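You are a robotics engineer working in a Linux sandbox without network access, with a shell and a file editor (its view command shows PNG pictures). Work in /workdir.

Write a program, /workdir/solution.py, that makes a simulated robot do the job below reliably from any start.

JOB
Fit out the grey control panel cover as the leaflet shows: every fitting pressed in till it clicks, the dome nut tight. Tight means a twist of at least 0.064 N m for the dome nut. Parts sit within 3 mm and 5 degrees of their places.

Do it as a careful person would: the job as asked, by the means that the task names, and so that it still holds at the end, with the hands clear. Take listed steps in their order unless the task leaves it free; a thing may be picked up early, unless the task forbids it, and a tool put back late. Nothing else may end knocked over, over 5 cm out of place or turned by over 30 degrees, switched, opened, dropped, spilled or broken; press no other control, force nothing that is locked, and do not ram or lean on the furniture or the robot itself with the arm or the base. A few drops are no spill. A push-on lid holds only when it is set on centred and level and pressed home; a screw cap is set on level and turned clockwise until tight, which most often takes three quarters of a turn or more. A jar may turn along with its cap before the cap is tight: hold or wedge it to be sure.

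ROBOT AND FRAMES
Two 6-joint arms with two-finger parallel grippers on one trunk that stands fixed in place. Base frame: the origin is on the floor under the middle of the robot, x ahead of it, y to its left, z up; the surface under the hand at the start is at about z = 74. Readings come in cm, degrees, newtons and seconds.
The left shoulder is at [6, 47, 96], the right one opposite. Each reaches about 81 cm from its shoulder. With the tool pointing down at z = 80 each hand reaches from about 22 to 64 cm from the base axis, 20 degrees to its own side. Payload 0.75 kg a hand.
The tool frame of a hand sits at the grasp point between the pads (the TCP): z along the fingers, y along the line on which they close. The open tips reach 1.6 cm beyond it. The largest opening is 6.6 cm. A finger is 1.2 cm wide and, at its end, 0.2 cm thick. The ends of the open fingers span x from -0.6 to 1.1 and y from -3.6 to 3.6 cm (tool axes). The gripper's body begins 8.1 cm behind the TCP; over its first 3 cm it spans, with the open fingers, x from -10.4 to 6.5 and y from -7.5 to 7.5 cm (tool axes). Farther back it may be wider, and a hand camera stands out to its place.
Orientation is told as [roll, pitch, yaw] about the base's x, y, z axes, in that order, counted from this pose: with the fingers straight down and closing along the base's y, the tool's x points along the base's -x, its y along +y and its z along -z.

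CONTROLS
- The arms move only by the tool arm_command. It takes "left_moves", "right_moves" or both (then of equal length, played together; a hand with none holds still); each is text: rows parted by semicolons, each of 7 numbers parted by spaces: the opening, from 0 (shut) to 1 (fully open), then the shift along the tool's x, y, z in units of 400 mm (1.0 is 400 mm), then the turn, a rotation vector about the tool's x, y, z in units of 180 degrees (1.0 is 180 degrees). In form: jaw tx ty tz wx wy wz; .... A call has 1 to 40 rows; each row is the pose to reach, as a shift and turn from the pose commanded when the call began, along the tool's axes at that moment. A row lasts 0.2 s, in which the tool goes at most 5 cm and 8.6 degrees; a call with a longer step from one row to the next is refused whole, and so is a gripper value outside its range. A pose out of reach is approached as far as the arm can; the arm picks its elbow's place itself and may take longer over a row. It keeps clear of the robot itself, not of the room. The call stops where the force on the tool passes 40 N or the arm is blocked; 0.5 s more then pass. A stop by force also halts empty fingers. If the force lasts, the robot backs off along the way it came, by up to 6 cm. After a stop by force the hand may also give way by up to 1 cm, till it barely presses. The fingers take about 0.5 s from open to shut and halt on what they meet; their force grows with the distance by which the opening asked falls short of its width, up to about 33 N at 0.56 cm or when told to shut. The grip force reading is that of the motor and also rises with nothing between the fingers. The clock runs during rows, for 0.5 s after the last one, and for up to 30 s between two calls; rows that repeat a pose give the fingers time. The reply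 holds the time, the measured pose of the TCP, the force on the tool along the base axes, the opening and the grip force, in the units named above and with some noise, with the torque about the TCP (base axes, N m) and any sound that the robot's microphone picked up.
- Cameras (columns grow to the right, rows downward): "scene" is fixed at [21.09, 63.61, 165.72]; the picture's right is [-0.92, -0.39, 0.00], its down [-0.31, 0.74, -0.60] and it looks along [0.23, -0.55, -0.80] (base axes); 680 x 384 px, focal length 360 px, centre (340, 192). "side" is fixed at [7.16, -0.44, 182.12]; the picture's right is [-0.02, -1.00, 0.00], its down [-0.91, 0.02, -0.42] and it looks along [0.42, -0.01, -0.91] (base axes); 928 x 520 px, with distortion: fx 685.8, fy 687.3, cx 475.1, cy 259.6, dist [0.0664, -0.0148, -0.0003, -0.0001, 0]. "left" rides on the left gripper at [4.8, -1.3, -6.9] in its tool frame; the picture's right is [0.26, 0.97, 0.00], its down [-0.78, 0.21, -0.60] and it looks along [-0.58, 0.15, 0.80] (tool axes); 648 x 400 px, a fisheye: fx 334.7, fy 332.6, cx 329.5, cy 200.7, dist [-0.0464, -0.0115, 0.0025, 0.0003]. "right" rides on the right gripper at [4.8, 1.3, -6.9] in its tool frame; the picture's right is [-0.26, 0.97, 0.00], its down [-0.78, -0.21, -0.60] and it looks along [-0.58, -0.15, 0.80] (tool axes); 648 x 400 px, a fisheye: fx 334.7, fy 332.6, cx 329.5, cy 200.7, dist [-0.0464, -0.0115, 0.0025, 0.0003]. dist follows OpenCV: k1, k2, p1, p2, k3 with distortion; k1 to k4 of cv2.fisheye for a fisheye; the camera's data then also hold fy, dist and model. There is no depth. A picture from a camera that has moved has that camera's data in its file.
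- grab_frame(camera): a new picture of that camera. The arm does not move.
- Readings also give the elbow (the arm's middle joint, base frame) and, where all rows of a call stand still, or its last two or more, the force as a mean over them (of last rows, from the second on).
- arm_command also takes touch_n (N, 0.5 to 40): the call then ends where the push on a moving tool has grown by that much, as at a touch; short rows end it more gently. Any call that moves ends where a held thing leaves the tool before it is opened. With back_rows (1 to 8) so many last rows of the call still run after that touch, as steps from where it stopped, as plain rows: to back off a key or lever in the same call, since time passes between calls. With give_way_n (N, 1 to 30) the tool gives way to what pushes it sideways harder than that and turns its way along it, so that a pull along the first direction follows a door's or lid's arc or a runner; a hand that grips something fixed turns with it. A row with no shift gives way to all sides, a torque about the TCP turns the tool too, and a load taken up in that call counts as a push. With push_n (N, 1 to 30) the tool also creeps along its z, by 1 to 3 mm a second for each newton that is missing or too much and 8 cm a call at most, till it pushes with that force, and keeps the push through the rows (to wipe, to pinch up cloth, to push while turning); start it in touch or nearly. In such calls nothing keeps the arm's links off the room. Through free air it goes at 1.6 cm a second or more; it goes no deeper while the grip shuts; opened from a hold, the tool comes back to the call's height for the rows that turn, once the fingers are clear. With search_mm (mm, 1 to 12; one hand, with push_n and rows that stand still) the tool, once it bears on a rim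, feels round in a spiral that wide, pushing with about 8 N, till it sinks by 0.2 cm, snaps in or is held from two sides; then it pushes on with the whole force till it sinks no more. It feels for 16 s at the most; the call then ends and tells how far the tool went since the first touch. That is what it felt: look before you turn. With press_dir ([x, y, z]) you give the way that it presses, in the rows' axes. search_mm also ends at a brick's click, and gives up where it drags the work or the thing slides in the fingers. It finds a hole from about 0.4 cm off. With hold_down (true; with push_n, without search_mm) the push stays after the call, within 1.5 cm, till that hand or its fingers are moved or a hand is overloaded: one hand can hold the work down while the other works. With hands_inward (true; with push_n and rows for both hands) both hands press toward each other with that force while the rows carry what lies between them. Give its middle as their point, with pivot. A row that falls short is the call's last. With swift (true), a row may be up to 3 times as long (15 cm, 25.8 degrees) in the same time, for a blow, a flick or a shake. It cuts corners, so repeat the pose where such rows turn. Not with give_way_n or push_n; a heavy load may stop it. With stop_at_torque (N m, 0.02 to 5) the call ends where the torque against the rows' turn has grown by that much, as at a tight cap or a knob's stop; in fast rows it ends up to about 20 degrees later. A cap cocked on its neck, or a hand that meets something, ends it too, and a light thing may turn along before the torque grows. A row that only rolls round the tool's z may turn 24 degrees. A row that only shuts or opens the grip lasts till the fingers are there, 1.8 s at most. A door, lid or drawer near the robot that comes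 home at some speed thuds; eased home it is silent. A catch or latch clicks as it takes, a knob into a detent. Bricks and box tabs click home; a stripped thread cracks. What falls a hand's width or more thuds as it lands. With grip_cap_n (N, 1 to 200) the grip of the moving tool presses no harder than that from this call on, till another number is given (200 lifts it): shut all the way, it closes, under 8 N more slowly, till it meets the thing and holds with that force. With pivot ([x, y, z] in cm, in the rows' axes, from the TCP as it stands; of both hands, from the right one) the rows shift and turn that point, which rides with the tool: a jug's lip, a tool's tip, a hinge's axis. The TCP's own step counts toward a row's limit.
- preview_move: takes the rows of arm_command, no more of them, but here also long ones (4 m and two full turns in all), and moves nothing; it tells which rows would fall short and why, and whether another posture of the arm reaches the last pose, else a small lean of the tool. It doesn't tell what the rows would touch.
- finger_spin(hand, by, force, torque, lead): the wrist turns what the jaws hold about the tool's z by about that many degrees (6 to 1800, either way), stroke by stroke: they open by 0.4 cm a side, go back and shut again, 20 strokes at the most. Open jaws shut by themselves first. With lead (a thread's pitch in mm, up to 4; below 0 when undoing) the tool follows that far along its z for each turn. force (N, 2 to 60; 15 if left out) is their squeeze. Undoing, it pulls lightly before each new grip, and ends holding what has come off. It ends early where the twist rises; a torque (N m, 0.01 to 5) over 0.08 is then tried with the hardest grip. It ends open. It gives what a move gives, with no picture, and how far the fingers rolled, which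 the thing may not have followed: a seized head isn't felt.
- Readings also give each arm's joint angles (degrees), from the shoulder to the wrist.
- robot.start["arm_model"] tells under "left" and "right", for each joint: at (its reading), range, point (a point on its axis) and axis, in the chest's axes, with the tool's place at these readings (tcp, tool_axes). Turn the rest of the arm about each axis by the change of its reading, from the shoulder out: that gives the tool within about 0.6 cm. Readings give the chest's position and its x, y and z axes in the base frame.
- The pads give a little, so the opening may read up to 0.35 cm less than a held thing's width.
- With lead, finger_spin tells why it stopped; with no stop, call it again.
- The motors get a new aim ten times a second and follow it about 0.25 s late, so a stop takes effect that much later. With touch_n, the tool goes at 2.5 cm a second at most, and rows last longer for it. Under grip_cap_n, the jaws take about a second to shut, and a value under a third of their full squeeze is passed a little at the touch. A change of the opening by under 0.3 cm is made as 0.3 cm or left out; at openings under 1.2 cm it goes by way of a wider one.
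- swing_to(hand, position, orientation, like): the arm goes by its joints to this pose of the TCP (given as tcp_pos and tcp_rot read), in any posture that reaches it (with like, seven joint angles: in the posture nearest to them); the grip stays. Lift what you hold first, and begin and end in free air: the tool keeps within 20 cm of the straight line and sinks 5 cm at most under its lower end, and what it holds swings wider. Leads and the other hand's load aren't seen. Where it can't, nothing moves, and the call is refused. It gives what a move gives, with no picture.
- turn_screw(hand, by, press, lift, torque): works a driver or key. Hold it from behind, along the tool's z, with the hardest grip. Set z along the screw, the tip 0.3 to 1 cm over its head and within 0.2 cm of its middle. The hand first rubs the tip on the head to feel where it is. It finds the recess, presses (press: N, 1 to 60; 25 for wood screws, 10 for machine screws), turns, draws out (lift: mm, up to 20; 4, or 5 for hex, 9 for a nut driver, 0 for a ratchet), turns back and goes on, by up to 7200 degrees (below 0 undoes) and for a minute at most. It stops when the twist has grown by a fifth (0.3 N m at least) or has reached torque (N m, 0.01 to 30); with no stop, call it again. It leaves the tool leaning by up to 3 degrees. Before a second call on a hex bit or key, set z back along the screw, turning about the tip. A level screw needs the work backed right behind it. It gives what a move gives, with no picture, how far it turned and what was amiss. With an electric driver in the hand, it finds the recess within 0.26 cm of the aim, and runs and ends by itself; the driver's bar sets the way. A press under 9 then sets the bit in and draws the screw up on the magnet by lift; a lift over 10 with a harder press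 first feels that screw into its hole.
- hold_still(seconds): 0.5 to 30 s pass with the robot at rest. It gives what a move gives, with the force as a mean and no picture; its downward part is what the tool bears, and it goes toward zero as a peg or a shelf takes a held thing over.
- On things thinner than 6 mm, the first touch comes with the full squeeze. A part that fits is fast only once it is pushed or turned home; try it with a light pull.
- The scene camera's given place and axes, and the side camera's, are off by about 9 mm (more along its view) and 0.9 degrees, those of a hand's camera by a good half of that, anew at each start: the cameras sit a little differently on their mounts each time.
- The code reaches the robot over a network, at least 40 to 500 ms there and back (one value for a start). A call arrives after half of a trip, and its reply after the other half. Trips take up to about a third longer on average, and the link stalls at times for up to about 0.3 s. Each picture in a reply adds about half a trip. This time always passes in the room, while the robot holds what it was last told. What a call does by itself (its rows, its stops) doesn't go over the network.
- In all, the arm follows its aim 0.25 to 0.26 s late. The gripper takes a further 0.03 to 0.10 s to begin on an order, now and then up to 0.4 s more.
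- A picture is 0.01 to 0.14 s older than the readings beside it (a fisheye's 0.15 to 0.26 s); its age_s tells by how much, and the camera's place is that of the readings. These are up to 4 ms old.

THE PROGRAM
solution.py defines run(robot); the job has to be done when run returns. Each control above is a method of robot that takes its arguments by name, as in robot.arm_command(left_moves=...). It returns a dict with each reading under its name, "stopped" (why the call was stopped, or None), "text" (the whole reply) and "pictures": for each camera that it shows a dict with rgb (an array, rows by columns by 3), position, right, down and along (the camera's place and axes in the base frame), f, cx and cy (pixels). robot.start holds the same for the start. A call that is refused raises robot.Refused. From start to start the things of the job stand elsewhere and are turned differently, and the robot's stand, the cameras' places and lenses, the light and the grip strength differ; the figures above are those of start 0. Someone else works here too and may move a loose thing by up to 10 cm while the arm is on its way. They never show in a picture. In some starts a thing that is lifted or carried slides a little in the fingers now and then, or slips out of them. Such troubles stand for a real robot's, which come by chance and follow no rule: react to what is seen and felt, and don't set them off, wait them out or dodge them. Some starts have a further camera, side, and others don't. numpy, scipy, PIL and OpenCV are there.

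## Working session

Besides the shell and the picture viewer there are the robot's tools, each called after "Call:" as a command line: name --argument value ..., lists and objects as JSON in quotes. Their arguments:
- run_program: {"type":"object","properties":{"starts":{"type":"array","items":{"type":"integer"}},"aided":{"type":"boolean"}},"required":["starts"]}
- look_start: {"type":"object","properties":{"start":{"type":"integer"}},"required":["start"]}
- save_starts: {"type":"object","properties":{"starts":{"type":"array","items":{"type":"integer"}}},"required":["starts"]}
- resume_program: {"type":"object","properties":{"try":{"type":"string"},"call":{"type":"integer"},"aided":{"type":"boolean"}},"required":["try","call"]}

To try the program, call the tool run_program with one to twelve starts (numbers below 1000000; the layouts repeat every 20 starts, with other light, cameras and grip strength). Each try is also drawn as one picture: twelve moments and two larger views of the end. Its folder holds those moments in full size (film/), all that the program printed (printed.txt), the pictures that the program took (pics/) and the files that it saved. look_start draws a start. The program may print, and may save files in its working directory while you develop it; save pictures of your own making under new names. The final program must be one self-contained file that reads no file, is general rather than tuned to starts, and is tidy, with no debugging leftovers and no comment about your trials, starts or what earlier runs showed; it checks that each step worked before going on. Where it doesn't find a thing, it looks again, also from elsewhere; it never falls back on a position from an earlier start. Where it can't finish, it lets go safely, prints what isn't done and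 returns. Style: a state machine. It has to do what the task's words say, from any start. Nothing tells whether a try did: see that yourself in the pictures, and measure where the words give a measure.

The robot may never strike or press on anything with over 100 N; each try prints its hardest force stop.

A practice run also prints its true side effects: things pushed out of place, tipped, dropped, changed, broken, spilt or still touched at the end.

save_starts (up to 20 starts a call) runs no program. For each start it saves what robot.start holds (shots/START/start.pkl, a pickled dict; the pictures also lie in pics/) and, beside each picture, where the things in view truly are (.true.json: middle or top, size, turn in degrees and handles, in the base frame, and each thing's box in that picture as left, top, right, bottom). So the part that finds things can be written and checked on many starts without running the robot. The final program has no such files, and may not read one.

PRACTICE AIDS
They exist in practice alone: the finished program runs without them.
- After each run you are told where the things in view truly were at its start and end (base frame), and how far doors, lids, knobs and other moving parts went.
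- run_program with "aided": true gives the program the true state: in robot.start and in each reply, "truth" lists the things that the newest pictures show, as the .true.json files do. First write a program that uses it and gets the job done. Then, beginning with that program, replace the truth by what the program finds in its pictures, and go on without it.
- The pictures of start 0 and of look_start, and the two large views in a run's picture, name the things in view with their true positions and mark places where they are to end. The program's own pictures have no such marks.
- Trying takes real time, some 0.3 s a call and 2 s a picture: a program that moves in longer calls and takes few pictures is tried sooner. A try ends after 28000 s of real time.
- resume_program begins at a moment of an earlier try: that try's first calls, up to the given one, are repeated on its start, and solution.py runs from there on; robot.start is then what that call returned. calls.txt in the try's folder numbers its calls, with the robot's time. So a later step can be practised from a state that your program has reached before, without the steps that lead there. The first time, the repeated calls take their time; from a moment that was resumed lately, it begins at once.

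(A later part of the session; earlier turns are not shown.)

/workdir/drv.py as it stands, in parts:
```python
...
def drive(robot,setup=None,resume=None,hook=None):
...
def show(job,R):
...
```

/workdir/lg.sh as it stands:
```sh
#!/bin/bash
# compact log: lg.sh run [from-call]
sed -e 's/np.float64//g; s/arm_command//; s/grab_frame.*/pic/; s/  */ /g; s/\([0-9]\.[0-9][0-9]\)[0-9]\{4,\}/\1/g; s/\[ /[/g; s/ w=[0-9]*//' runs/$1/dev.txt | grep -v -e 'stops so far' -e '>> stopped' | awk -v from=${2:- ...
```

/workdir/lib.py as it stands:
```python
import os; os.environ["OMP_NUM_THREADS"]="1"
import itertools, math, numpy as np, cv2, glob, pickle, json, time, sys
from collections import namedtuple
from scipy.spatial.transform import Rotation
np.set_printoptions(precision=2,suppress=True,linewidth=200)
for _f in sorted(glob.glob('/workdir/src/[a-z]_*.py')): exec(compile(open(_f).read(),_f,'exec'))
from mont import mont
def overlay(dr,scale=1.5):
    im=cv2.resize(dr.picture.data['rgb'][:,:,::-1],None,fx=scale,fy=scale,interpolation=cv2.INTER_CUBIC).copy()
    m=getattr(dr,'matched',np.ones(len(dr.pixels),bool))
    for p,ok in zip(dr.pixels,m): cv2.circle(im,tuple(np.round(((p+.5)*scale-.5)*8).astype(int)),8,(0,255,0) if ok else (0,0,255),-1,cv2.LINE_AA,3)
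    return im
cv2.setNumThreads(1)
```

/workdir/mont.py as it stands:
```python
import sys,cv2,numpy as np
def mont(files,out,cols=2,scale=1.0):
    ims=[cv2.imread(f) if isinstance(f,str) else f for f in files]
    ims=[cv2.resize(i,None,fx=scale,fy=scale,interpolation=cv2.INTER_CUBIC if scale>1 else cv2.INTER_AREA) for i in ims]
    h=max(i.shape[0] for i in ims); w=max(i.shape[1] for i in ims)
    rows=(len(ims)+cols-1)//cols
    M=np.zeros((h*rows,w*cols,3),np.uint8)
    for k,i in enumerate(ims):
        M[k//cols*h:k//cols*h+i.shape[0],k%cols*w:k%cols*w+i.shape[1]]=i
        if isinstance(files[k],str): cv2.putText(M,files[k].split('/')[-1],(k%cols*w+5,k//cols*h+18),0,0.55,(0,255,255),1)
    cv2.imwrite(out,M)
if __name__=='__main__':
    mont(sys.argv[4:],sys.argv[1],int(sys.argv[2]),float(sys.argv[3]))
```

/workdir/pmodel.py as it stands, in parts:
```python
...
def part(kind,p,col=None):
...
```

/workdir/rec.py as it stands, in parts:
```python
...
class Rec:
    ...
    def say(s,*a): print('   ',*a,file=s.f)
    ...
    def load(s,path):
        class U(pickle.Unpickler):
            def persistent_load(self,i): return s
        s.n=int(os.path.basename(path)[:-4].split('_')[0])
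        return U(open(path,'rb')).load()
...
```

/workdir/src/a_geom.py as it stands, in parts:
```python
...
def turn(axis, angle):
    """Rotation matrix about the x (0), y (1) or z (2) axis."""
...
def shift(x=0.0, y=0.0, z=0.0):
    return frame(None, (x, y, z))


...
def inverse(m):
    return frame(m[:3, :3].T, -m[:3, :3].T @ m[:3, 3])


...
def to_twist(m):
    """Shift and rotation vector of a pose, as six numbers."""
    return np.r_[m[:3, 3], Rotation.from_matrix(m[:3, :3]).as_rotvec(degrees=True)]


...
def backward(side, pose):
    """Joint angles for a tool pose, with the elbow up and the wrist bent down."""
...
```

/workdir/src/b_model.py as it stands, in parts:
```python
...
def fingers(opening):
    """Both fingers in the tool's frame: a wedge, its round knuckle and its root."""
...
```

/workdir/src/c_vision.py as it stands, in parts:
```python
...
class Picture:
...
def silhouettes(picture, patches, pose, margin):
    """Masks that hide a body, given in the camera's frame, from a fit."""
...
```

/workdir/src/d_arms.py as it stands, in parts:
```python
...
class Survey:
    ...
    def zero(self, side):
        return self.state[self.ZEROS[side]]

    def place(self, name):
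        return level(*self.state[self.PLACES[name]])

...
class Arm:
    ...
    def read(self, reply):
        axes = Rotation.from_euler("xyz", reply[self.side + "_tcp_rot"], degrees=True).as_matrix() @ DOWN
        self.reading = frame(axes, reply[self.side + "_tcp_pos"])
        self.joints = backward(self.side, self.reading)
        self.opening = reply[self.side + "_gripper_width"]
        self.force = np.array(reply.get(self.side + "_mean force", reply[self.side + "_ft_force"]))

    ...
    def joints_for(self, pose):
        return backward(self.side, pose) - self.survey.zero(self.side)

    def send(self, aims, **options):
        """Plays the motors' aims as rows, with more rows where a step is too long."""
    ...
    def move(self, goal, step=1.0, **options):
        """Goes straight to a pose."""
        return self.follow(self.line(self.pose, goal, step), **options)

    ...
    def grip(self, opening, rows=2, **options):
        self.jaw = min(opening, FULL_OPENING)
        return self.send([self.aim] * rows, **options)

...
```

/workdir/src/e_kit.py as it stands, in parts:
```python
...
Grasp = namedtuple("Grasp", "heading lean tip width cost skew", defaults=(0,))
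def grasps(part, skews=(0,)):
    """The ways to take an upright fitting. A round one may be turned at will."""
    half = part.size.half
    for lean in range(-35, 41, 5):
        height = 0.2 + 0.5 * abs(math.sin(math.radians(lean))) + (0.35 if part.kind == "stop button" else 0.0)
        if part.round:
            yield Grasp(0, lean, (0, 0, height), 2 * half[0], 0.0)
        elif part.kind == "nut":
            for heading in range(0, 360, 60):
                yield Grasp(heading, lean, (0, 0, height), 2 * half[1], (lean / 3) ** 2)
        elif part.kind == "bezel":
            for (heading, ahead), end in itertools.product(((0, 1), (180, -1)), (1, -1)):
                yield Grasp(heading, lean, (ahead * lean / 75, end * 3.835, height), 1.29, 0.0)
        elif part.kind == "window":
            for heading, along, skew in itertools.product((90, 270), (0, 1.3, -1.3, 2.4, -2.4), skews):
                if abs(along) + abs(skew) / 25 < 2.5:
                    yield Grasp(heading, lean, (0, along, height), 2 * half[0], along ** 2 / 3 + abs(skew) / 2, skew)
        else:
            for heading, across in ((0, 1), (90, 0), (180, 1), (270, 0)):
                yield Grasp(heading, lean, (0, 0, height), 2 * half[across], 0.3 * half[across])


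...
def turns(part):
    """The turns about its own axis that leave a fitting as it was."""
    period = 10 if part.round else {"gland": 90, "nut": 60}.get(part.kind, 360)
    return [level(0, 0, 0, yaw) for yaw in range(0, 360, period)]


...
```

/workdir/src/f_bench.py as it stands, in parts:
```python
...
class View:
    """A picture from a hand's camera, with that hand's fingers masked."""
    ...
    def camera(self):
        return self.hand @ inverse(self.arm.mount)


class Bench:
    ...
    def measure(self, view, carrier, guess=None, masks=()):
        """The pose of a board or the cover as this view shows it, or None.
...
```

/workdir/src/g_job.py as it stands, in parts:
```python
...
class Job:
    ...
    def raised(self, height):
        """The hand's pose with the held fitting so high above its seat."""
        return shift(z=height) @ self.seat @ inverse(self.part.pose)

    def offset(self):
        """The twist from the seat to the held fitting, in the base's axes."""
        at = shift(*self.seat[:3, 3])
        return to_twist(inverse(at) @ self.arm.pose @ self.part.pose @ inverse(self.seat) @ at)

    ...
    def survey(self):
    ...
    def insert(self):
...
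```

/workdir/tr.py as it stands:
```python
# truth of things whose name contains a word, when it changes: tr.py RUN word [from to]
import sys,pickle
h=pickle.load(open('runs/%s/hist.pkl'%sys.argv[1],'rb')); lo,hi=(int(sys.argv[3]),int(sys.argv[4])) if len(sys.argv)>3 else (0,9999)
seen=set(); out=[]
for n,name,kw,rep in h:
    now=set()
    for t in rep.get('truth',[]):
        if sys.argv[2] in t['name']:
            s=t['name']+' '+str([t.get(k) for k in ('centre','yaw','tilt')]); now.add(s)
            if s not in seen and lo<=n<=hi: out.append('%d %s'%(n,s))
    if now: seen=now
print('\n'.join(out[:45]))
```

View /workdir/v/a.png

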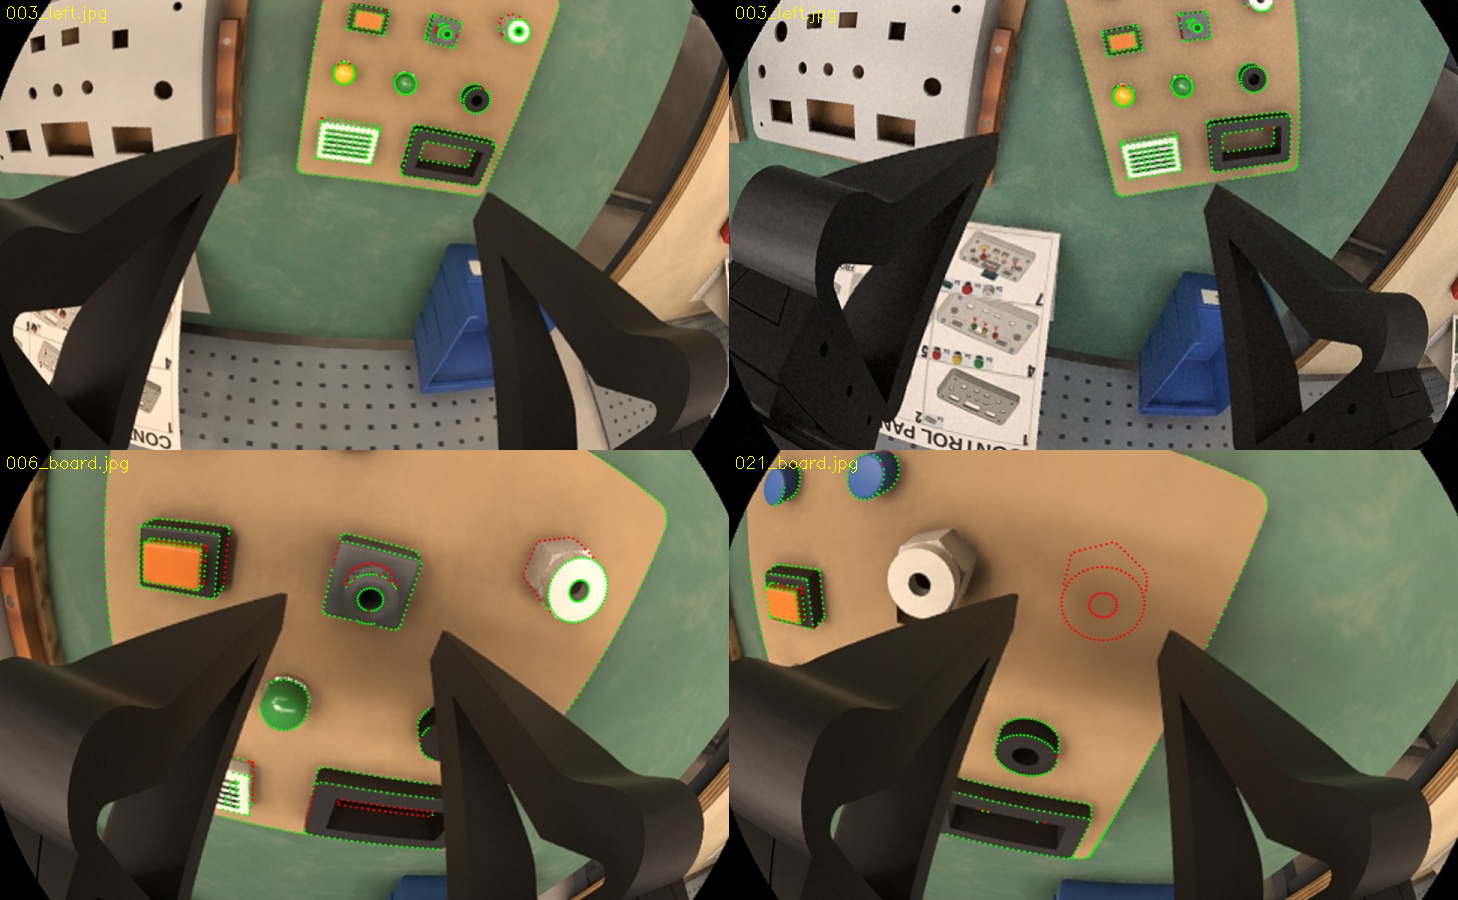

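```bash
cd /workdir; python tr.py 009_start15 bezel 12 200;  python tr.py 009_start15 collar 33 200; ls runs/009_start15/st | sed -n '28,36p' | tr '\n' ' '
cat > solution.py <<'E'
import sys; sys.path.insert(0,'/workdir')
from drv import *
def peck(job,aside,low=-0.45):
    arm,peg=job.arm,job.part.size.peg
    out=np.r_[job.seat[:2,3]-SHOULDER[arm.side][:2],0]; out/=np.linalg.norm(out)
    side=np.array([-out[1],out[0],0])
    P=lambda z,r=0,t=0: arm.joints_for(shift(*(np.r_[aside,0]+r*out+t*side))@job.raised(peg+z))
    qs=[P(0.6),P(0.9,-0.35,-0.25),P(0.9,-0.35,-0.25),P(0.7,-0.15,-0.1),P(0.5),P(0.35),P(0.2),P(0.05),P(-0.1),P(-0.27),P(low),P(low)]
    prev=P(0); slack=np.zeros(6); aims=[]
    for q in qs:
        slack=np.clip(slack+(q-prev)/(0.03+0.1*PLAY),-1,1); aims.append(q+SAG+PLAY*slack); prev=q
    arm.slack=slack
    return arm.send(aims)
def run(robot):
    def setup(job,R):
        def exp():
            arm,peg=job.arm,job.part.size.peg
            pts=[(0,0)]*3+[(x,y) for x in (-0.24,-0.16,-0.08,0,0.08) for y in (-0.16,-0.08,0,0.08)]
            for k,a in enumerate(pts):
                peck(job,np.array(a)); o=job.offset()
                R.say('peck',a,'landed',o,'depth %.2f'%(peg-o[2]),'Fz %.0f'%arm.force[2])
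                if k%3==0:
                    v=View(R,arm); pickle.dump((v.picture.data,v.hand,arm.mount,arm.opening,job.part.pose,job.seat,o),open('contact_%d.pkl'%k,'wb'))
        return exp
    drive(robot,setup,resume='/workdir/runs/009_start15/st/079_insert.pkl')
E
```

```text
12 display bezel [[58.7, 5.0, 79.4], -90.0, 1]
13 display bezel [[58.8, 4.9, 79.4], -90.0, 2]
14 display bezel [[58.8, 4.9, 79.3], -90.0, 0]
20 display bezel [[58.6, 5.1, 79.3], -90.0, 0]
21 display bezel [[58.6, 5.1, 79.2], -90.0, 0]
22 display bezel [[58.8, 5.0, 79.2], -90.0, 0]
36 display bezel [[58.7, 4.9, 79.2], -90.0, 0]
40 display bezel [[58.8, 5.0, 79.2], -90.0, 0]
49 display bezel [[58.7, 4.9, 79.2], -90.0, 0]
51 display bezel [[58.8, 5.0, 79.2], -90.0, 0]
33 stop collar [[48.2, -4.0, 79.9], -61.0, 0]
34 stop collar [[48.1, -4.0, 80.4], -60.0, 0]
35 stop collar [[48.1, -4.1, 79.6], -60.0, 1]
36 stop collar [[48.2, -4.0, 79.3], -60.0, 0]
37 stop collar [[48.1, -4.1, 79.2], -61.0, 0]
39 stop collar [[48.1, -4.1, 79.3], -68.0, 0]
40 stop collar [[48.2, -4.0, 79.3], -68.0, 0]
41 stop collar [[48.2, -4.0, 79.2], -69.0, 0]
46 stop collar [[48.2, -4.0, 79.2], -68.0, 0]
47 stop collar [[48.2, -4.0, 79.2], -69.0, 0]
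48 stop collar [[48.1, -4.0, 79.2], -69.0, 0]
49 stop collar [[48.0, -4.1, 79.2], -69.0, 0]
50 stop collar [[48.0, -4.1, 79.2], -70.0, 0]
51 stop collar [[48.2, -4.0, 79.2], -71.0, 0]
52 stop collar [[48.2, -4.0, 79.2], -70.0, 0]
61 stop collar [[48.2, -4.0, 79.2], -71.0, 0]
62 stop collar [[48.2, -4.0, 79.2], -70.0, 0]
064_release.pkl 067_approach.pkl 067_choose.pkl 071_grasp.pkl 072_carry.pkl 078_aim.pkl 079_insert.pkl 081_insert.pkl 083_insert.pkl 
```

Call:
resume_program --try "009_start15" --call 79 --aided true

```text
start 15: the program ran to its end; ended at 237 s after 31 calls; force stops 0; side effects: cv key0 is still touched; picture: runs/010_start15/film.png
truly, at the start (base frame, cm): stop collar middle [44.9, -39.0, 76.2], turned -91.0 degrees; display bezel middle [69.6, 43.6, 76.2], turned -88.0 degrees; vent grille middle [70.0, 33.2, 76.2], turned -88.0 degrees; vent grille middle [53.1, -26.9, 76.2], turned -91.0 degrees; lamp lens middle [46.1, -25.3, 76.4], turned -91.0 degrees; lamp lens middle [63.0, 31.4, 76.4], turned -88.0 degrees; lamp lens middle [62.8, 36.9, 76.4], turned -88.0 degrees; push key middle [57.7, 32.2, 76.2], turned -88.0 degrees; push key middle [40.8, -26.2, 76.2], turned -91.0 degrees; rubber grommet middle [62.6, 43.9, 76.2], turned -88.0 degrees; rubber grommet middle [46.0, -31.3, 76.2], turned -91.0 degrees; cable gland middle [57.0, 38.7, 76.5], turned -88.0 degrees; push rivet middle [52.7, 31.5, 76.0], turned -88.0 degrees; push rivet middle [52.3, 36.5, 76.0], turned -88.0 degrees; push rivet middle [35.8, -25.7, 76.0], turned -91.0 degrees; push rivet middle [35.7, -30.7, 76.0], turned -91.0 degrees
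truly, at the end (base frame, cm): stop collar middle [48.1, -4.0, 79.2], turned -70.0 degrees; display bezel middle [58.7, 5.0, 79.2], turned -90.0 degrees; vent grille middle [69.9, 33.1, 76.2], turned -88.0 degrees; vent grille middle [53.1, -26.9, 76.2], turned -91.0 degrees; lamp lens middle [46.1, -25.3, 76.4], turned -91.0 degrees; lamp lens middle [63.0, 31.4, 76.4], turned -88.0 degrees; lamp lens middle [62.8, 36.9, 76.4], turned -88.0 degrees; push key middle [47.2, 7.7, 80.5], turned -90.0 degrees; push key middle [40.8, -26.2, 76.2], turned -91.0 degrees; rubber grommet middle [62.5, 43.9, 76.2], turned -88.0 degrees; rubber grommet middle [46.1, -31.3, 76.2], turned -91.0 degrees; cable gland middle [57.0, 38.7, 76.5], turned -88.0 degrees; push rivet middle [52.7, 31.5, 76.0], turned -88.0 degrees; push rivet middle [52.3, 36.5, 76.0], turned -88.0 degrees; push rivet middle [35.8, -25.7, 76.0], turned -91.0 degrees; push rivet middle [35.8, -30.7, 76.0], turned -91.0 degrees
```

```bash
cd /workdir; grep peck runs/010_start15/dev.txt | sed 's/  */ /g' | cut -c1-120; python tr.py 010_start15 key 81 200 | cut -d' ' -f1,4-6 | tr '\n' ' '; tail -1 runs/010_start15/dev.txt | cut -c1-60; grep '^#' runs/010_start15/dev.txt | tail -1 | cut -c1-40
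```

```text
 peck (0, 0) landed [ 0.04 0.05 1.24 -0.03 -0.4 0.31] depth 0.11 Fz 13
 peck (0, 0) landed [-0.1 -0.02 0.86 0.06 -0.1 0.42] depth 0.49 Fz 4
 peck (0, 0) landed [ 0.02 -0.03 1.24 -0.13 -0.09 0.23] depth 0.11 Fz 11
 peck (-0.24, -0.16) landed [-0.24 -0.22 1.26 -0.04 -0.21 0.13] depth 0.09 Fz 11
 peck (-0.24, -0.08) landed [-0.26 -0.15 1.27 -0.14 -0.1 0.12] depth 0.08 Fz 12
 peck (-0.24, 0) landed [-0.26 0.02 1.26 -0.04 -0.1 0.31] depth 0.09 Fz 8
 peck (-0.24, 0.08) landed [-0.31 0.12 1.26 0.05 0.1 0.43] depth 0.09 Fz 9
 peck (-0.16, -0.16) landed [-0.26 -0.11 1.26 0.06 0.1 0.16] depth 0.09 Fz 9
 peck (-0.16, -0.08) landed [-0.16 -0.13 1.22 -0.04 -0.32 0.32] depth 0.13 Fz 11
 peck (-0.16, 0) landed [-0.14 0.03 1.02 -0.14 -0.09 0.29] depth 0.33 Fz 5
 peck (-0.16, 0.08) landed [-0.18 0.06 1.15 -0.24 -0.18 0.17] depth 0.20 Fz 9
 peck (-0.08, -0.16) landed [-0.14 -0.22 1.26 -0.13 -0.19 0.03] depth 0.09 Fz 9
 peck (-0.08, -0.08) landed [-0.09 -0.15 1.27 -0.13 -0.2 0.12] depth 0.08 Fz 8
 peck (-0.08, 0) landed [-0.2 0.09 0.93 0.25 0.21 0.36] depth 0.42 Fz 5
 peck (-0.08, 0.08) landed [-0.14 0.08 1.17 -0.04 -0.09 0.31] depth 0.18 Fz 9
 peck (0, -0.16) landed [-0.06 -0.16 1.25 -0.13 -0.19 0.13] depth 0.10 Fz 8
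 peck (0, -0.08) landed [ 0.01 -0.18 1.26 -0.13 -0.22 0.44] depth 0.09 Fz 10
 peck (0, 0) landed [-0.04 -0.09 1.27 -0.13 -0.18 0.02] depth 0.08 Fz 12
 peck (0, 0.08) landed [-0.08 0.1 1.22 -0.04 0.03 0.13] depth 0.13 Fz 9
 peck (0.08, -0.16) landed [-0.01 -0.16 1.27 -0.03 0.01 0.17] depth 0.08 Fz 8
 peck (0.08, -0.08) landed [ 0.08 -0.12 1.27 -0.13 -0.31 0.43] depth 0.08 Fz 9
 peck (0.08, 0) landed [ 0.01 0. 1.27 0.07 -0.1 0.36] depth 0.08 Fz 8
 peck (0.08, 0.08) landed [-0.01 0.04 1.2 -0.13 -0.18 0.11] depth 0.15 Fz 7
82 [[47.2, 7.6, 80.1], 83 [[47.3, 7.6, 80.5], 84 [[47.0, 7.4, 80.5], 86 [[47.0, 7.5, 80.5], 87 [[47.0, 7.6, 80.5], 88 [[46.9, 7.7, 80.5], 90 [[47.0, 7.5, 80.5], 91 [[47.1, 7.5, 80.5], 92 [[47.1, 7.6, 80.3], 94 [[47.0, 7.7, 80.4], 95 [[47.1, 7.4, 80.5], 96 [[47.1, 7.5, 80.5], 98 [[47.0, 7.7, 80.2], 99 [[47.1, 7.7, 80.4], 100 [[47.2, 7.5, 80.5], 102 [[47.2, 7.5, 80.5], 103 [[47.2, 7.5, 80.5], 104 [[47.2, 7.7, 80.5], 106 [[47.2, 7.5, 80.5], 107 [[47.3, 7.5, 80.5], 108 [[47.2, 7.6, 80.5], 110 [[47.2, 7.7, 80.5],     peck (0.08, 0.08) landed [-0.01  0.04  1.2  -0.13 -0.18 
#110 t=236.8 w=175 arm_command  l rows 1
```

```bash
cd /workdir; cat > t8.py <<'E'
from lib import *
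import lib
class U(pickle.Unpickler):
    def persistent_load(self,i): return None
import __main__
job,_=U(open('runs/009_start15/st/079_insert.pkl','rb')).load()
b,part,arm=job.bench,job.part,job.arm
ims=[]
for k in range(0,23,3):
    data,hand,mount,opening,pp,seat,o=pickle.load(open('runs/010_start15/contact_%d.pkl'%k,'rb'))
    v=View.__new__(View); v.picture=Picture(data); v.arm=arm; v.hand=hand; v.masks=silhouettes(v.picture,fingers(opening),mount,3)
    arm.joints=backward(arm.side,hand)-b.survey.zero(arm.side)
    st,cv=b.survey.state.copy(),b.survey.covariance.copy()
    cover=b.measure(v,'cover',masks=silhouettes(v.picture,part.whole,mount@pp,10)); sc=v.drawing.score
    d1=v.drawing
    S=cover@part.seat
    o2=to_twist(inverse(S)@v.hand@pp)
    guess=S@shift(o2[0],o2[1],part.size.peg)
    cam=inverse(v.camera)
    m,_,d=fit(v.picture,[(part.whole,cam@guess)],[0],cam@guess,(0.2,0.2,0.01,0.3,0.3,1),v.masks,reaches=(6,4,3,2),coarse=True,alone=True)
    o3=to_twist(inverse(S)@v.camera@m@cam@guess)
    print(k,'landed',o[:3],'expect',o[:2]-(-.13,.04),'| cover %.2f'%sc,o2[:3],'| part %.2f'%d.score,o3)
    b.survey.state,b.survey.covariance=st,cv
    if k==0: ims=[overlay(d1,4)[200:900,700:1900],overlay(d,4)[200:900,700:1900]]
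mont(ims,'v/a.png',1,1)
E
python t8.py
```

```text
0 landed [0.04 0.05 1.24] expect [0.17 0.01] | cover 0.86 [0.02 0.08 1.26] | part 0.77 [-0.02  0.07  1.35 -0.02  0.04  0.08]
3 landed [-0.24 -0.22  1.26] expect [-0.11 -0.26] | cover 0.83 [-0.25 -0.19  1.3 ] | part 0.84 [-0.24 -0.2   1.35 -0.01 -0.06  0.01]
6 landed [-0.31  0.12  1.26] expect [-0.18  0.08] | cover 0.89 [-0.32  0.14  1.29] | part 0.82 [-0.3   0.14  1.35  0.   -0.05 -0.1 ]
9 landed [-0.14  0.03  1.02] expect [-0.01 -0.01] | cover 0.91 [-0.07  0.02  1.04] | part 0.70 [-0.23  0.03  1.35 -0.01  0.15  0.16]
12 landed [-0.09 -0.15  1.27] expect [ 0.04 -0.19] | cover 0.82 [ 0.02 -0.21  1.29] | part 0.80 [ 0.02 -0.21  1.35 -0.02 -0.02  0.03]
15 landed [-0.06 -0.16  1.25] expect [ 0.07 -0.2 ] | cover 0.83 [ 0.05 -0.22  1.29] | part 0.80 [ 0.05 -0.22  1.35 -0.   -0.04 -0.25]
18 landed [-0.08  0.1   1.22] expect [0.05 0.06] | cover 0.88 [0.01 0.07 1.24] | part 0.79 [-0.02  0.06  1.35 -0.02  0.09  0.03]
21 landed [0.01 0.   1.27] expect [ 0.14 -0.04] | cover 0.85 [0.05 0.02 1.28] | part 0.80 [ 0.04  0.01  1.35 -0.01 -0.04 -0.03]
```

View /workdir/v/a.png

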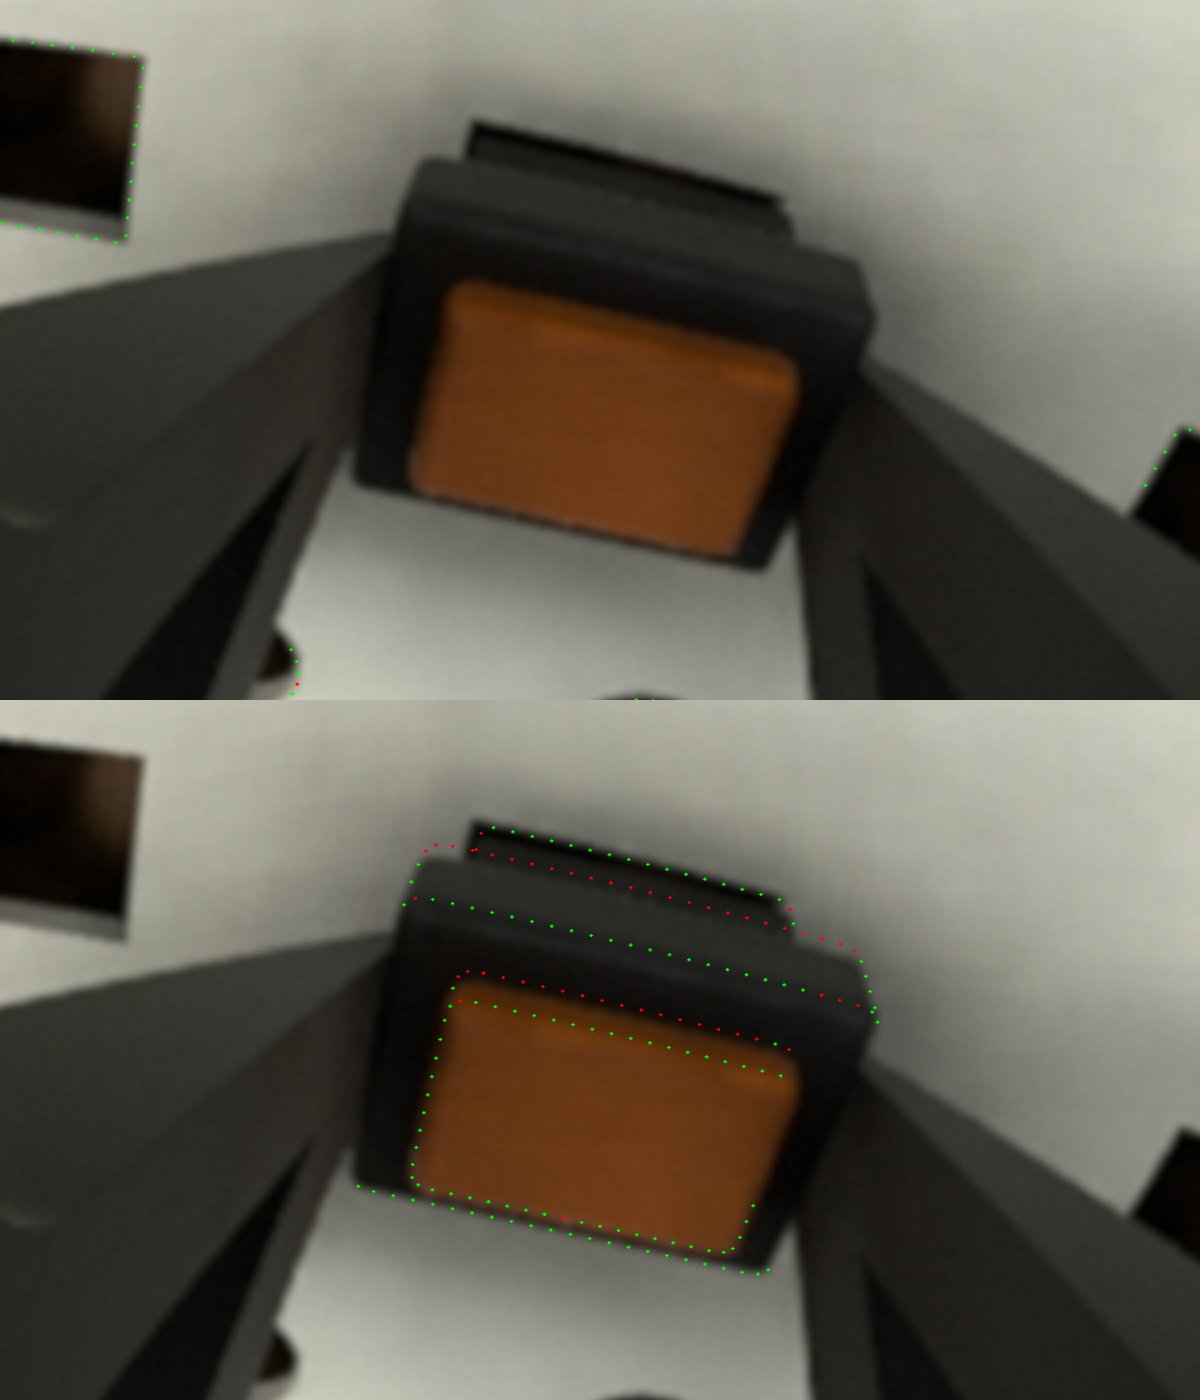

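```bash
cd /workdir; cat > solution.py <<'E'
import sys; sys.path.insert(0,'/workdir')
from drv import *
def stroke(job,centre,t,d,low,n):
    arm,peg=job.arm,job.part.size.peg
    out=np.r_[job.seat[:2,3]-SHOULDER[arm.side][:2],0]; out/=np.linalg.norm(out)
    side=np.array([-out[1],out[0],0])
    P=lambda z,r=0: arm.joints_for(shift(*(np.r_[centre,0]+r*out+t*side))@job.raised(peg+z))
    def play(qs,prev):
        aims=[]
        for q in qs:
            arm.slack=np.clip(arm.slack+(q-prev)/(0.03+0.1*PLAY),-1,1); aims.append(q+SAG+PLAY*arm.slack); prev=q
        arm.send(aims); o=job.offset(); e=np.r_[o[:2]-centre,0]
        return 'r %.2f t %.2f depth %.2f Fz %.0f'%(e@out,e@side,peg-o[2],arm.force[2])
    a=play([P(0.6),P(0.9,-2*d),P(0.9,-2*d),P(0.6,-1.5*d),P(0.35,-d),P(0.2,-d),P(0.05,-d),P(-0.1,-d),P(low,-d)],P(0))
    b=play([P(low,r) for r in np.linspace(-d,d,n+1)[1:]]+[P(low,d)],P(low,-d))
    job.robot.say('stroke t %.2f d %.2f low %.2f:'%(t,d,low),a,'->',b)
def run(robot):
    def setup(job,R):
        def exp():
            for d,low in ((0.25,-0.3),(-0.25,-0.3),(0.25,-0.5)):
                for t in (-0.16,-0.08,0,0.08,0.16):
                    stroke(job,np.array([-.13,.04]),t,d,low,7)
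        return exp
    drive(robot,setup,resume='/workdir/runs/009_start15/st/079_insert.pkl')
E
```

```text
(no output)
```

Call:
resume_program --try "009_start15" --call 79 --aided true

```text
start 15: the program ran to its end; ended at 235 s after 30 calls; force stops 0; side effects: cv key0 is still touched; picture: runs/011_start15/film.png
truly, at the start (base frame, cm): stop collar middle [44.9, -39.0, 76.2], turned -91.0 degrees; display bezel middle [69.6, 43.6, 76.2], turned -88.0 degrees; vent grille middle [70.0, 33.2, 76.2], turned -88.0 degrees; vent grille middle [53.1, -26.9, 76.2], turned -91.0 degrees; lamp lens middle [46.1, -25.3, 76.4], turned -91.0 degrees; lamp lens middle [63.0, 31.4, 76.4], turned -88.0 degrees; lamp lens middle [62.8, 36.9, 76.4], turned -88.0 degrees; push key middle [57.7, 32.2, 76.2], turned -88.0 degrees; push key middle [40.8, -26.2, 76.2], turned -91.0 degrees; rubber grommet middle [62.6, 43.9, 76.2], turned -88.0 degrees; rubber grommet middle [46.0, -31.3, 76.2], turned -91.0 degrees; cable gland middle [57.0, 38.7, 76.5], turned -88.0 degrees; push rivet middle [52.7, 31.5, 76.0], turned -88.0 degrees; push rivet middle [52.3, 36.5, 76.0], turned -88.0 degrees; push rivet middle [35.8, -25.7, 76.0], turned -91.0 degrees; push rivet middle [35.7, -30.7, 76.0], turned -91.0 degrees
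truly, at the end (base frame, cm): stop collar middle [48.2, -4.1, 79.2], turned -70.0 degrees; display bezel middle [58.8, 4.9, 79.2], turned -90.0 degrees; vent grille middle [69.9, 33.1, 76.2], turned -88.0 degrees; vent grille middle [53.1, -26.9, 76.2], turned -91.0 degrees; lamp lens middle [46.1, -25.3, 76.4], turned -91.0 degrees; lamp lens middle [63.0, 31.4, 76.4], turned -88.0 degrees; lamp lens middle [62.8, 36.9, 76.4], turned -88.0 degrees; push key middle [47.5, 7.5, 80.5], turned -89.0 degrees; push key middle [40.8, -26.2, 76.2], turned -91.0 degrees; rubber grommet middle [62.5, 43.9, 76.2], turned -88.0 degrees; rubber grommet middle [46.1, -31.3, 76.2], turned -91.0 degrees; cable gland middle [57.0, 38.7, 76.5], turned -88.0 degrees; push rivet middle [52.7, 31.5, 76.0], turned -88.0 degrees; push rivet middle [52.3, 36.5, 76.0], turned -88.0 degrees; push rivet middle [35.8, -25.7, 76.0], turned -91.0 degrees; push rivet middle [35.8, -30.7, 76.0], turned -91.0 degrees
```

```bash
cd /workdir; grep stroke runs/011_start15/dev.txt | sed 's/  */ /g' | cut -c1-120; python tr.py 011_start15 key 80 200 | cut -d' ' -f1,4-6 | tr '\n' ' ';  python tr.py 011_start15 bezel 80 200 | cut -d' ' -f1,4-6 | tr '\n' ' '; grep '^#' runs/011_start15/dev.txt | tail -1 | cut -c1-40
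```

```text
 stroke t -0.16 d 0.25 low -0.30: r -0.19 t 0.07 depth 0.07 Fz 9 -> r 0.22 t -0.01 depth 0.14 Fz 4
 stroke t -0.08 d 0.25 low -0.30: r -0.15 t -0.05 depth 0.07 Fz 11 -> r 0.18 t 0.00 depth 0.15 Fz 3
 stroke t 0.00 d 0.25 low -0.30: r -0.23 t -0.04 depth 0.09 Fz 7 -> r 0.15 t 0.03 depth 0.16 Fz 3
 stroke t 0.08 d 0.25 low -0.30: r -0.19 t 0.07 depth 0.07 Fz 9 -> r 0.13 t 0.05 depth 0.13 Fz 4
 stroke t 0.16 d 0.25 low -0.30: r -0.21 t 0.09 depth 0.07 Fz 8 -> r 0.16 t 0.10 depth 0.11 Fz 4
 stroke t -0.16 d -0.25 low -0.30: r 0.23 t -0.03 depth 0.16 Fz 11 -> r -0.07 t -0.05 depth 0.29 Fz -3
 stroke t -0.08 d -0.25 low -0.30: r 0.29 t -0.13 depth 0.07 Fz 8 -> r -0.08 t -0.09 depth 0.13 Fz -2
 stroke t 0.00 d -0.25 low -0.30: r 0.24 t -0.03 depth 0.08 Fz 8 -> r -0.09 t -0.01 depth 0.15 Fz -3
 stroke t 0.08 d -0.25 low -0.30: r 0.31 t 0.07 depth 0.10 Fz 11 -> r -0.05 t 0.05 depth 0.12 Fz -2
 stroke t 0.16 d -0.25 low -0.30: r 0.31 t 0.10 depth 0.09 Fz 9 -> r -0.04 t 0.13 depth 0.06 Fz -1
 stroke t -0.16 d 0.25 low -0.50: r -0.17 t -0.15 depth 0.07 Fz 10 -> r 0.23 t -0.13 depth 0.08 Fz 6
 stroke t -0.08 d 0.25 low -0.50: r -0.15 t -0.08 depth 0.11 Fz 12 -> r 0.16 t -0.06 depth 0.34 Fz 3
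 stroke t 0.00 d 0.25 low -0.50: r -0.10 t -0.05 depth 0.09 Fz 12 -> r 0.18 t -0.04 depth 0.37 Fz 4
 stroke t 0.08 d 0.25 low -0.50: r -0.15 t 0.05 depth 0.08 Fz 12 -> r 0.16 t 0.04 depth 0.16 Fz 7
 stroke t 0.16 d 0.25 low -0.50: r -0.12 t 0.12 depth 0.09 Fz 7 -> r 0.40 t 0.16 depth 0.07 Fz 4
80 [[47.0, 7.9, 80.5], 80 [[40.8, -26.2, 76.2], 81 [[47.2, 7.5, 80.5], 82 [[47.0, 7.7, 80.5], 83 [[47.2, 7.5, 80.4], 84 [[46.9, 7.8, 80.5], 85 [[47.2, 7.6, 80.4], 86 [[47.0, 7.8, 80.5], 87 [[47.2, 7.6, 80.5], 88 [[47.0, 7.9, 80.5], 89 [[47.3, 7.6, 80.5], 90 [[47.2, 7.5, 80.4], 91 [[47.0, 7.7, 80.3], 92 [[47.2, 7.4, 80.5], 93 [[47.0, 7.6, 80.4], 94 [[47.2, 7.5, 80.5], 95 [[47.0, 7.7, 80.4], 96 [[47.4, 7.5, 80.5], 97 [[47.1, 7.7, 80.5], 98 [[47.4, 7.5, 80.5], 99 [[47.2, 7.8, 80.5], 100 [[46.9, 7.7, 80.5], 101 [[47.2, 7.4, 80.5], 102 [[46.9, 7.7, 80.5], 103 [[47.2, 7.5, 80.2], 104 [[47.0, 7.7, 80.5], 105 [[47.2, 7.5, 80.2], 106 [[47.0, 7.8, 80.5], 107 [[47.2, 7.6, 80.5], 108 [[47.1, 7.8, 80.5], 109 [[47.5, 7.5, 80.5], 80 [[58.8, 5.0, 79.2], 89 [[58.8, 4.9, 79.2], 91 [[58.6, 5.0, 79.2], 92 [[58.6, 5.1, 79.2], 101 [[58.8, 4.9, 79.2], 106 [[58.8, 5.0, 79.2], 107 [[58.8, 4.9, 79.2], #109 t=235.1 w=160 arm_command  l rows 8
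```

```bash
cd /workdir; W=330 ./lg.sh 009_start9 19 36 | grep -v '=='; python - <<'E'
import pickle
h=pickle.load(open('/workdir/runs/009_start9/hist.pkl','rb'))
for n,name,kw,rep in h:
    if name=='finger_spin' or n in (26,27,28): print(n,rep.get('left_joint angles'),rep.get('left_wrist_torque'))
for n,name,kw,rep in h:
    if name=='finger_spin': print(rep['text']); print([k for k in rep]); break
E
```

```text
#19 t=34.6 l rows 3 p[48.4, 13.56, 80.86] F[-4.5, 4.0, 5.8] w2.49 g34
#20 t=35.8 l rows 2 p[48.46, 13.51, 80.86] F[-3.58, 2.97, 2.92] w3.57 g0
#21 t=37.2 l rows 4 p[48.49, 13.54, 83.76] F[2.3, -2.0, -6.8] w3.57 g0
#22 t=37.2 pic
 seated 0.87 [-0.02 -0.01 0.08 0.22 -0.29 0.16]
 PLAN nut left 0.1 Grasp(heading=120, lean=0, tip=(0, 0, 0.2), width=2.38, cost=0.0, skew=0) 
#23 t=42.5 l rows 21 p[37.45, 43.82, 80.69] F[-0.8, 0.6, 4.0] w3.88 g0
#24 t=42.5 pic
 board 0.85
 part 0.64 off [-0.02 0.01 -0.08 0.12 -0.13 0.13] miss [-0.2 -0.14 -0.04 -0.74 0.24 0.28]
#25 t=44.0 l rows 4 p[37.72, 43.92, 78.04] F[1.8, 0.2, 3.7] w3.88 g0
#26 t=45.0 l rows 2 p[37.71, 43.92, 78.03] F[2.1, 0.1, 3.7] w3.88 g0
#27 t=46.0 l rows 2 p[37.68, 43.85, 77.87] F[0.7, 1.3, 5.2] w3.88 g0
 down [0.04 -0.05 -0.02]
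#28 t=47.2 {'grip_cap_n': 200} l rows 2 p[37.66, 43.85, 77.8] F[2.96, 0.34, 6.7] w2.49 g33
 opening 2.49 for 2.38
 slip [0.04 0.02 -0.09 0.14 0.14 -0.04]
#29 t=52.5 l rows 24 p[48.25, 13.14, 82.77] F[1.4, -1.1, 3.9] w2.49 g33
#30 t=52.5 pic
 held 0.80 slid [0.02 -0.03 0.08 -0.42 -0.23 0.01]
 cover 0.92
 vs survey [-0.01 -0.1 -0.02 -0.14 0.01 -0.06] off [-0.02 -0.04 0.96 0.83 0.15 0.18]
#31 t=53.7 l rows 2 p[48.26, 13.35, 83.01] F[9.8, -8.5, -4.4] w2.49 g33
 above [-0. 0.16 1.19 0.28 -0.16 -0.4 ]
#32 t=55.9 l rows 8 p[48.21, 13.39, 82.34] F[-9.8, 6.7, 7.9] w2.45 g33
 landed [-0.05 0.19 0.52 0.04 -0.3 0.13]
#33 t=94.0 finger_spin {'hand': 'left', 'by': 1080, 'torque': 0.1, 'lead': 1.5} l rows 1 p[47.83, 13.7, 81.9] F[1.3, 0.5, 0.3] w2.56 g13 STOP the arm has no room for the strokes
 >> fingers rolled: 164.0
 >> strokes: 6
 spun [-0.02 0.09 0.08 0.28 0.86 -153.97]
#34 t=142.2 finger_spin {'hand': 'left', 'by': 1080, 'torque': 0.1, 'lead': 1.5} l rows 1 p[47.9, 13.72, 82.26] F[1.3, -0.9, -0.4] w2.45 g13 STOP the arm has no room for the strokes
 >> fingers rolled: 125.0
 >> strokes: 4
 spun [0.04 0.12 0.45 -0.92 1.03 -148.2 ]
#35 t=170.7 finger_spin {'hand': 'left', 'by': 1080, 'torque': 0.1, 'lead': 1.5} l rows 1 p[47.98, 13.73, 82.11] F[1.3, -1.0, 0.2] w2.43 g16 STOP it has come off its thread and is still held
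 >> heard: pop
 >> fingers rolled: 160.0
 >> strokes: 3
 spun [0.15 0.24 0.3 -0.56 1.15 -127.29]
#36 t=171.8 l rows 2 p[47.98, 13.73, 82.11] F[2.02, -1.18, -0.14] w3.44 g0
 >> heard: snap
26 [6.0, 17.5, 0.0, 128.4, -1.4, 33.1, -25.8] [-0.02, 0.3, 0.05]
27 [6.1, 17.7, 0.0, 128.4, -1.5, 32.9, -25.6] [-0.02, 0.33, 0.07]
28 [6.2, 17.7, 0.0, 128.6, -1.7, 32.5, -25.3] [-0.05, 0.37, 0.05]
33 [39.2, 45.2, 0.0, 66.4, -1.8, 68.1, -175.3] [-0.16, 0.12, 0.03]
34 [38.9, 45.4, 0.0, 65.3, -1.2, 69.6, -170.1] [0.03, 0.12, 0.08]
35 [38.8, 45.7, 0.0, 65.1, -1.1, 69.6, -149.2] [0.05, 0.1, 0.06]
time_s: 94.0
left_tcp_pos: [47.83, 13.7, 81.9]
left_tcp_rot: [-1.7, 0.4, 144.9]
left_ft_force: [1.3, 0.5, 0.3]
left_wrist_torque: [-0.16, 0.12, 0.03]
left_gripper_width: 2.56
left_grasp_force: 12.9
left_joint angles: [39.2, 45.2, 0.0, 66.4, -1.8, 68.1, -175.3]
left_elbow: [25.81, 30.9, 112.9]
right_tcp_pos: [46.2, -23.07, 101.69]
right_tcp_rot: [-0.7, -4.4, 0.0]
right_ft_force: [-0.4, -0.3, -0.1]
right_wrist_torque: [-0.02, -0.01, 0.02]
right_gripper_width: 6.59
right_grasp_force: 0.1
right_joint angles: [32.0, 19.5, 0.0, 71.8, -2.9, 85.4, 32.2]
right_elbow: [19.29, -38.72, 122.28]
chest position: [0.0, -0.01, 96.01]
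chest axes: [[1.0, 0.0, 0.0], [0.0, 1.0, 0.0], [0.0, 0.0, 1.0]]
fingers rolled: 164.0
strokes: 6
stopped: the arm has no room for the strokes
['stopped', 'text', 'time_s', 'left_tcp_pos', 'left_tcp_rot', 'left_ft_force', 'left_wrist_torque', 'left_gripper_width', 'left_grasp_force', 'left_joint angles', 'left_elbow', 'right_tcp_pos', 'right_tcp_rot', 'right_ft_force', 'right_wrist_torque', 'right_gripper_width', 'right_grasp_force', 'right_joint angles', 'right_elbow', 'chest position', 'chest axes', 'fingers rolled', 'strokes', 'truth']
```

```bash
cd /workdir; python - <<'E'
import re
s=open('src/e_kit.py').read()
s=s.replace('''            for heading in range(0, 360, 60):
                yield Grasp(heading, lean, (0, 0, height), 2 * half[1], (lean / 3) ** 2)
''','''            for heading in range(0, 360, 60) if lean == 0 else ():
                yield Grasp(heading, 0, turn(2, heading) @ (FINGERTIP[0], 0, 0.25), 2 * half[1], 0.0)
''')
open('src/e_kit.py','w').write(s)
E
cat > solution.py <<'E'
import sys; sys.path.insert(0,'/workdir')
from drv import *
def run(robot):
    def hook(job,R,state):
        if state.__name__=='carry':
            show(job,R)
            job.plan=job.plan._replace(target=min(turns(job.part),key=lambda t:abs(backward(job.arm.side,job.bench.survey.place('cover')@job.part.seat@t@inverse(job.part.pose))[5]+130)))
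        if state.__name__!='screw': return
        def exp():
            arm=job.arm
            def pic(tag):
                v=View(R,arm); pickle.dump((v.picture.data,v.hand,arm.mount,arm.opening,job.part.pose,job.seat),open('nut_%s.pkl'%tag,'wb'))
            def log(rep,tag): R.say(tag,'q5 %.1f lag %.2f'%(arm.joints[5],arm.aim[5]-arm.joints[5]),'off',job.offset()[:5],'F',arm.force,'T',rep['left_wrist_torque'][2])
            arm.move(job.raised(1.6)); log(arm.move(job.raised(1.2),.2),'above')
            log(arm.move(job.raised(0.0),0.15),'landed'); pic('landed')
            for stroke in range(5):
                hard=0
                while arm.aim[5]<140:
                    e=np.eye(6)[5]
                    rep=arm.send([arm.aim+e*a for a in (7.5,15,22.5,30,30,30)],stop_at_torque=0.15); log(rep,'turn')
                    if rep['stopped']: hard=1; break
                if hard: break
                arm.grip(3.8); 
                arm.send([arm.aim-e*a for a in np.arange(7.5,301,7.5)]); pic('open%d'%stroke)
                log(arm.grip(0),'regrip')
            for k in range(25):
                rep=arm.send([arm.aim+e*1.0]*3); log(rep,'tight')
                if 'crack' in rep['text']: break
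            arm.grip(3.8); arm.move(shift(z=2.5)@arm.pose); pic('end')
        return exp
    drive(robot,resume='/workdir/runs/009_start9/st/022_choose.pkl',hook=hook)
E
ls runs/009_start9/st | grep 022
```

```text
022_approach.pkl
022_choose.pkl
```

Call:
resume_program --try "009_start9" --call 22 --aided true

```text
start 9: the program ran to its end; ended at 143 s after 60 calls; force stops 0; side effects: none; picture: runs/012_start9/film.png
truly, at the start (base frame, cm): stop collar middle [56.6, -40.3, 76.2], turned -84.0 degrees; display bezel middle [51.3, 49.9, 76.2], turned -61.0 degrees; vent grille middle [56.3, 40.7, 76.2], turned -61.0 degrees; vent grille middle [63.4, -27.4, 76.2], turned -84.0 degrees; lamp lens middle [56.2, -26.6, 76.4], turned -84.0 degrees; lamp lens middle [50.9, 36.0, 76.4], turned -61.0 degrees; lamp lens middle [48.3, 40.9, 76.4], turned -61.0 degrees; push key middle [45.8, 34.4, 76.2], turned -61.0 degrees; push key middle [51.1, -28.1, 76.2], turned -84.0 degrees; rubber grommet middle [44.9, 47.0, 76.2], turned -61.0 degrees; rubber grommet middle [56.8, -32.5, 76.2], turned -84.0 degrees; cable gland middle [42.3, 39.9, 76.5], turned -61.0 degrees; push rivet middle [41.6, 31.5, 76.0], turned -61.0 degrees; push rivet middle [39.1, 35.8, 76.0], turned -61.0 degrees; push rivet middle [46.0, -28.1, 76.0], turned -84.0 degrees; push rivet middle [46.5, -33.1, 76.0], turned -84.0 degrees
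truly, at the end (base frame, cm): stop collar middle [56.6, -40.3, 76.2], turned -84.0 degrees; display bezel middle [51.3, 49.9, 76.2], turned -61.0 degrees; vent grille middle [56.3, 40.7, 76.2], turned -61.0 degrees; vent grille middle [63.4, -27.4, 76.2], turned -84.0 degrees; lamp lens middle [56.2, -26.6, 76.4], turned -84.0 degrees; lamp lens middle [50.9, 36.0, 76.4], turned -61.0 degrees; lamp lens middle [48.3, 40.9, 76.4], turned -61.0 degrees; push key middle [45.8, 34.4, 76.2], turned -61.0 degrees; push key middle [51.1, -28.1, 76.2], turned -84.0 degrees; rubber grommet middle [44.9, 47.0, 76.2], turned -61.0 degrees; rubber grommet middle [56.8, -32.5, 76.2], turned -84.0 degrees; cable gland middle [48.2, 14.1, 79.7], turned -91.0 degrees; push rivet middle [41.6, 31.5, 76.0], turned -61.0 degrees; push rivet middle [39.1, 35.8, 76.0], turned -61.0 degrees; push rivet middle [46.0, -28.1, 76.0], turned -84.0 degrees; push rivet middle [46.5, -33.1, 76.0], turned -84.0 degrees
```

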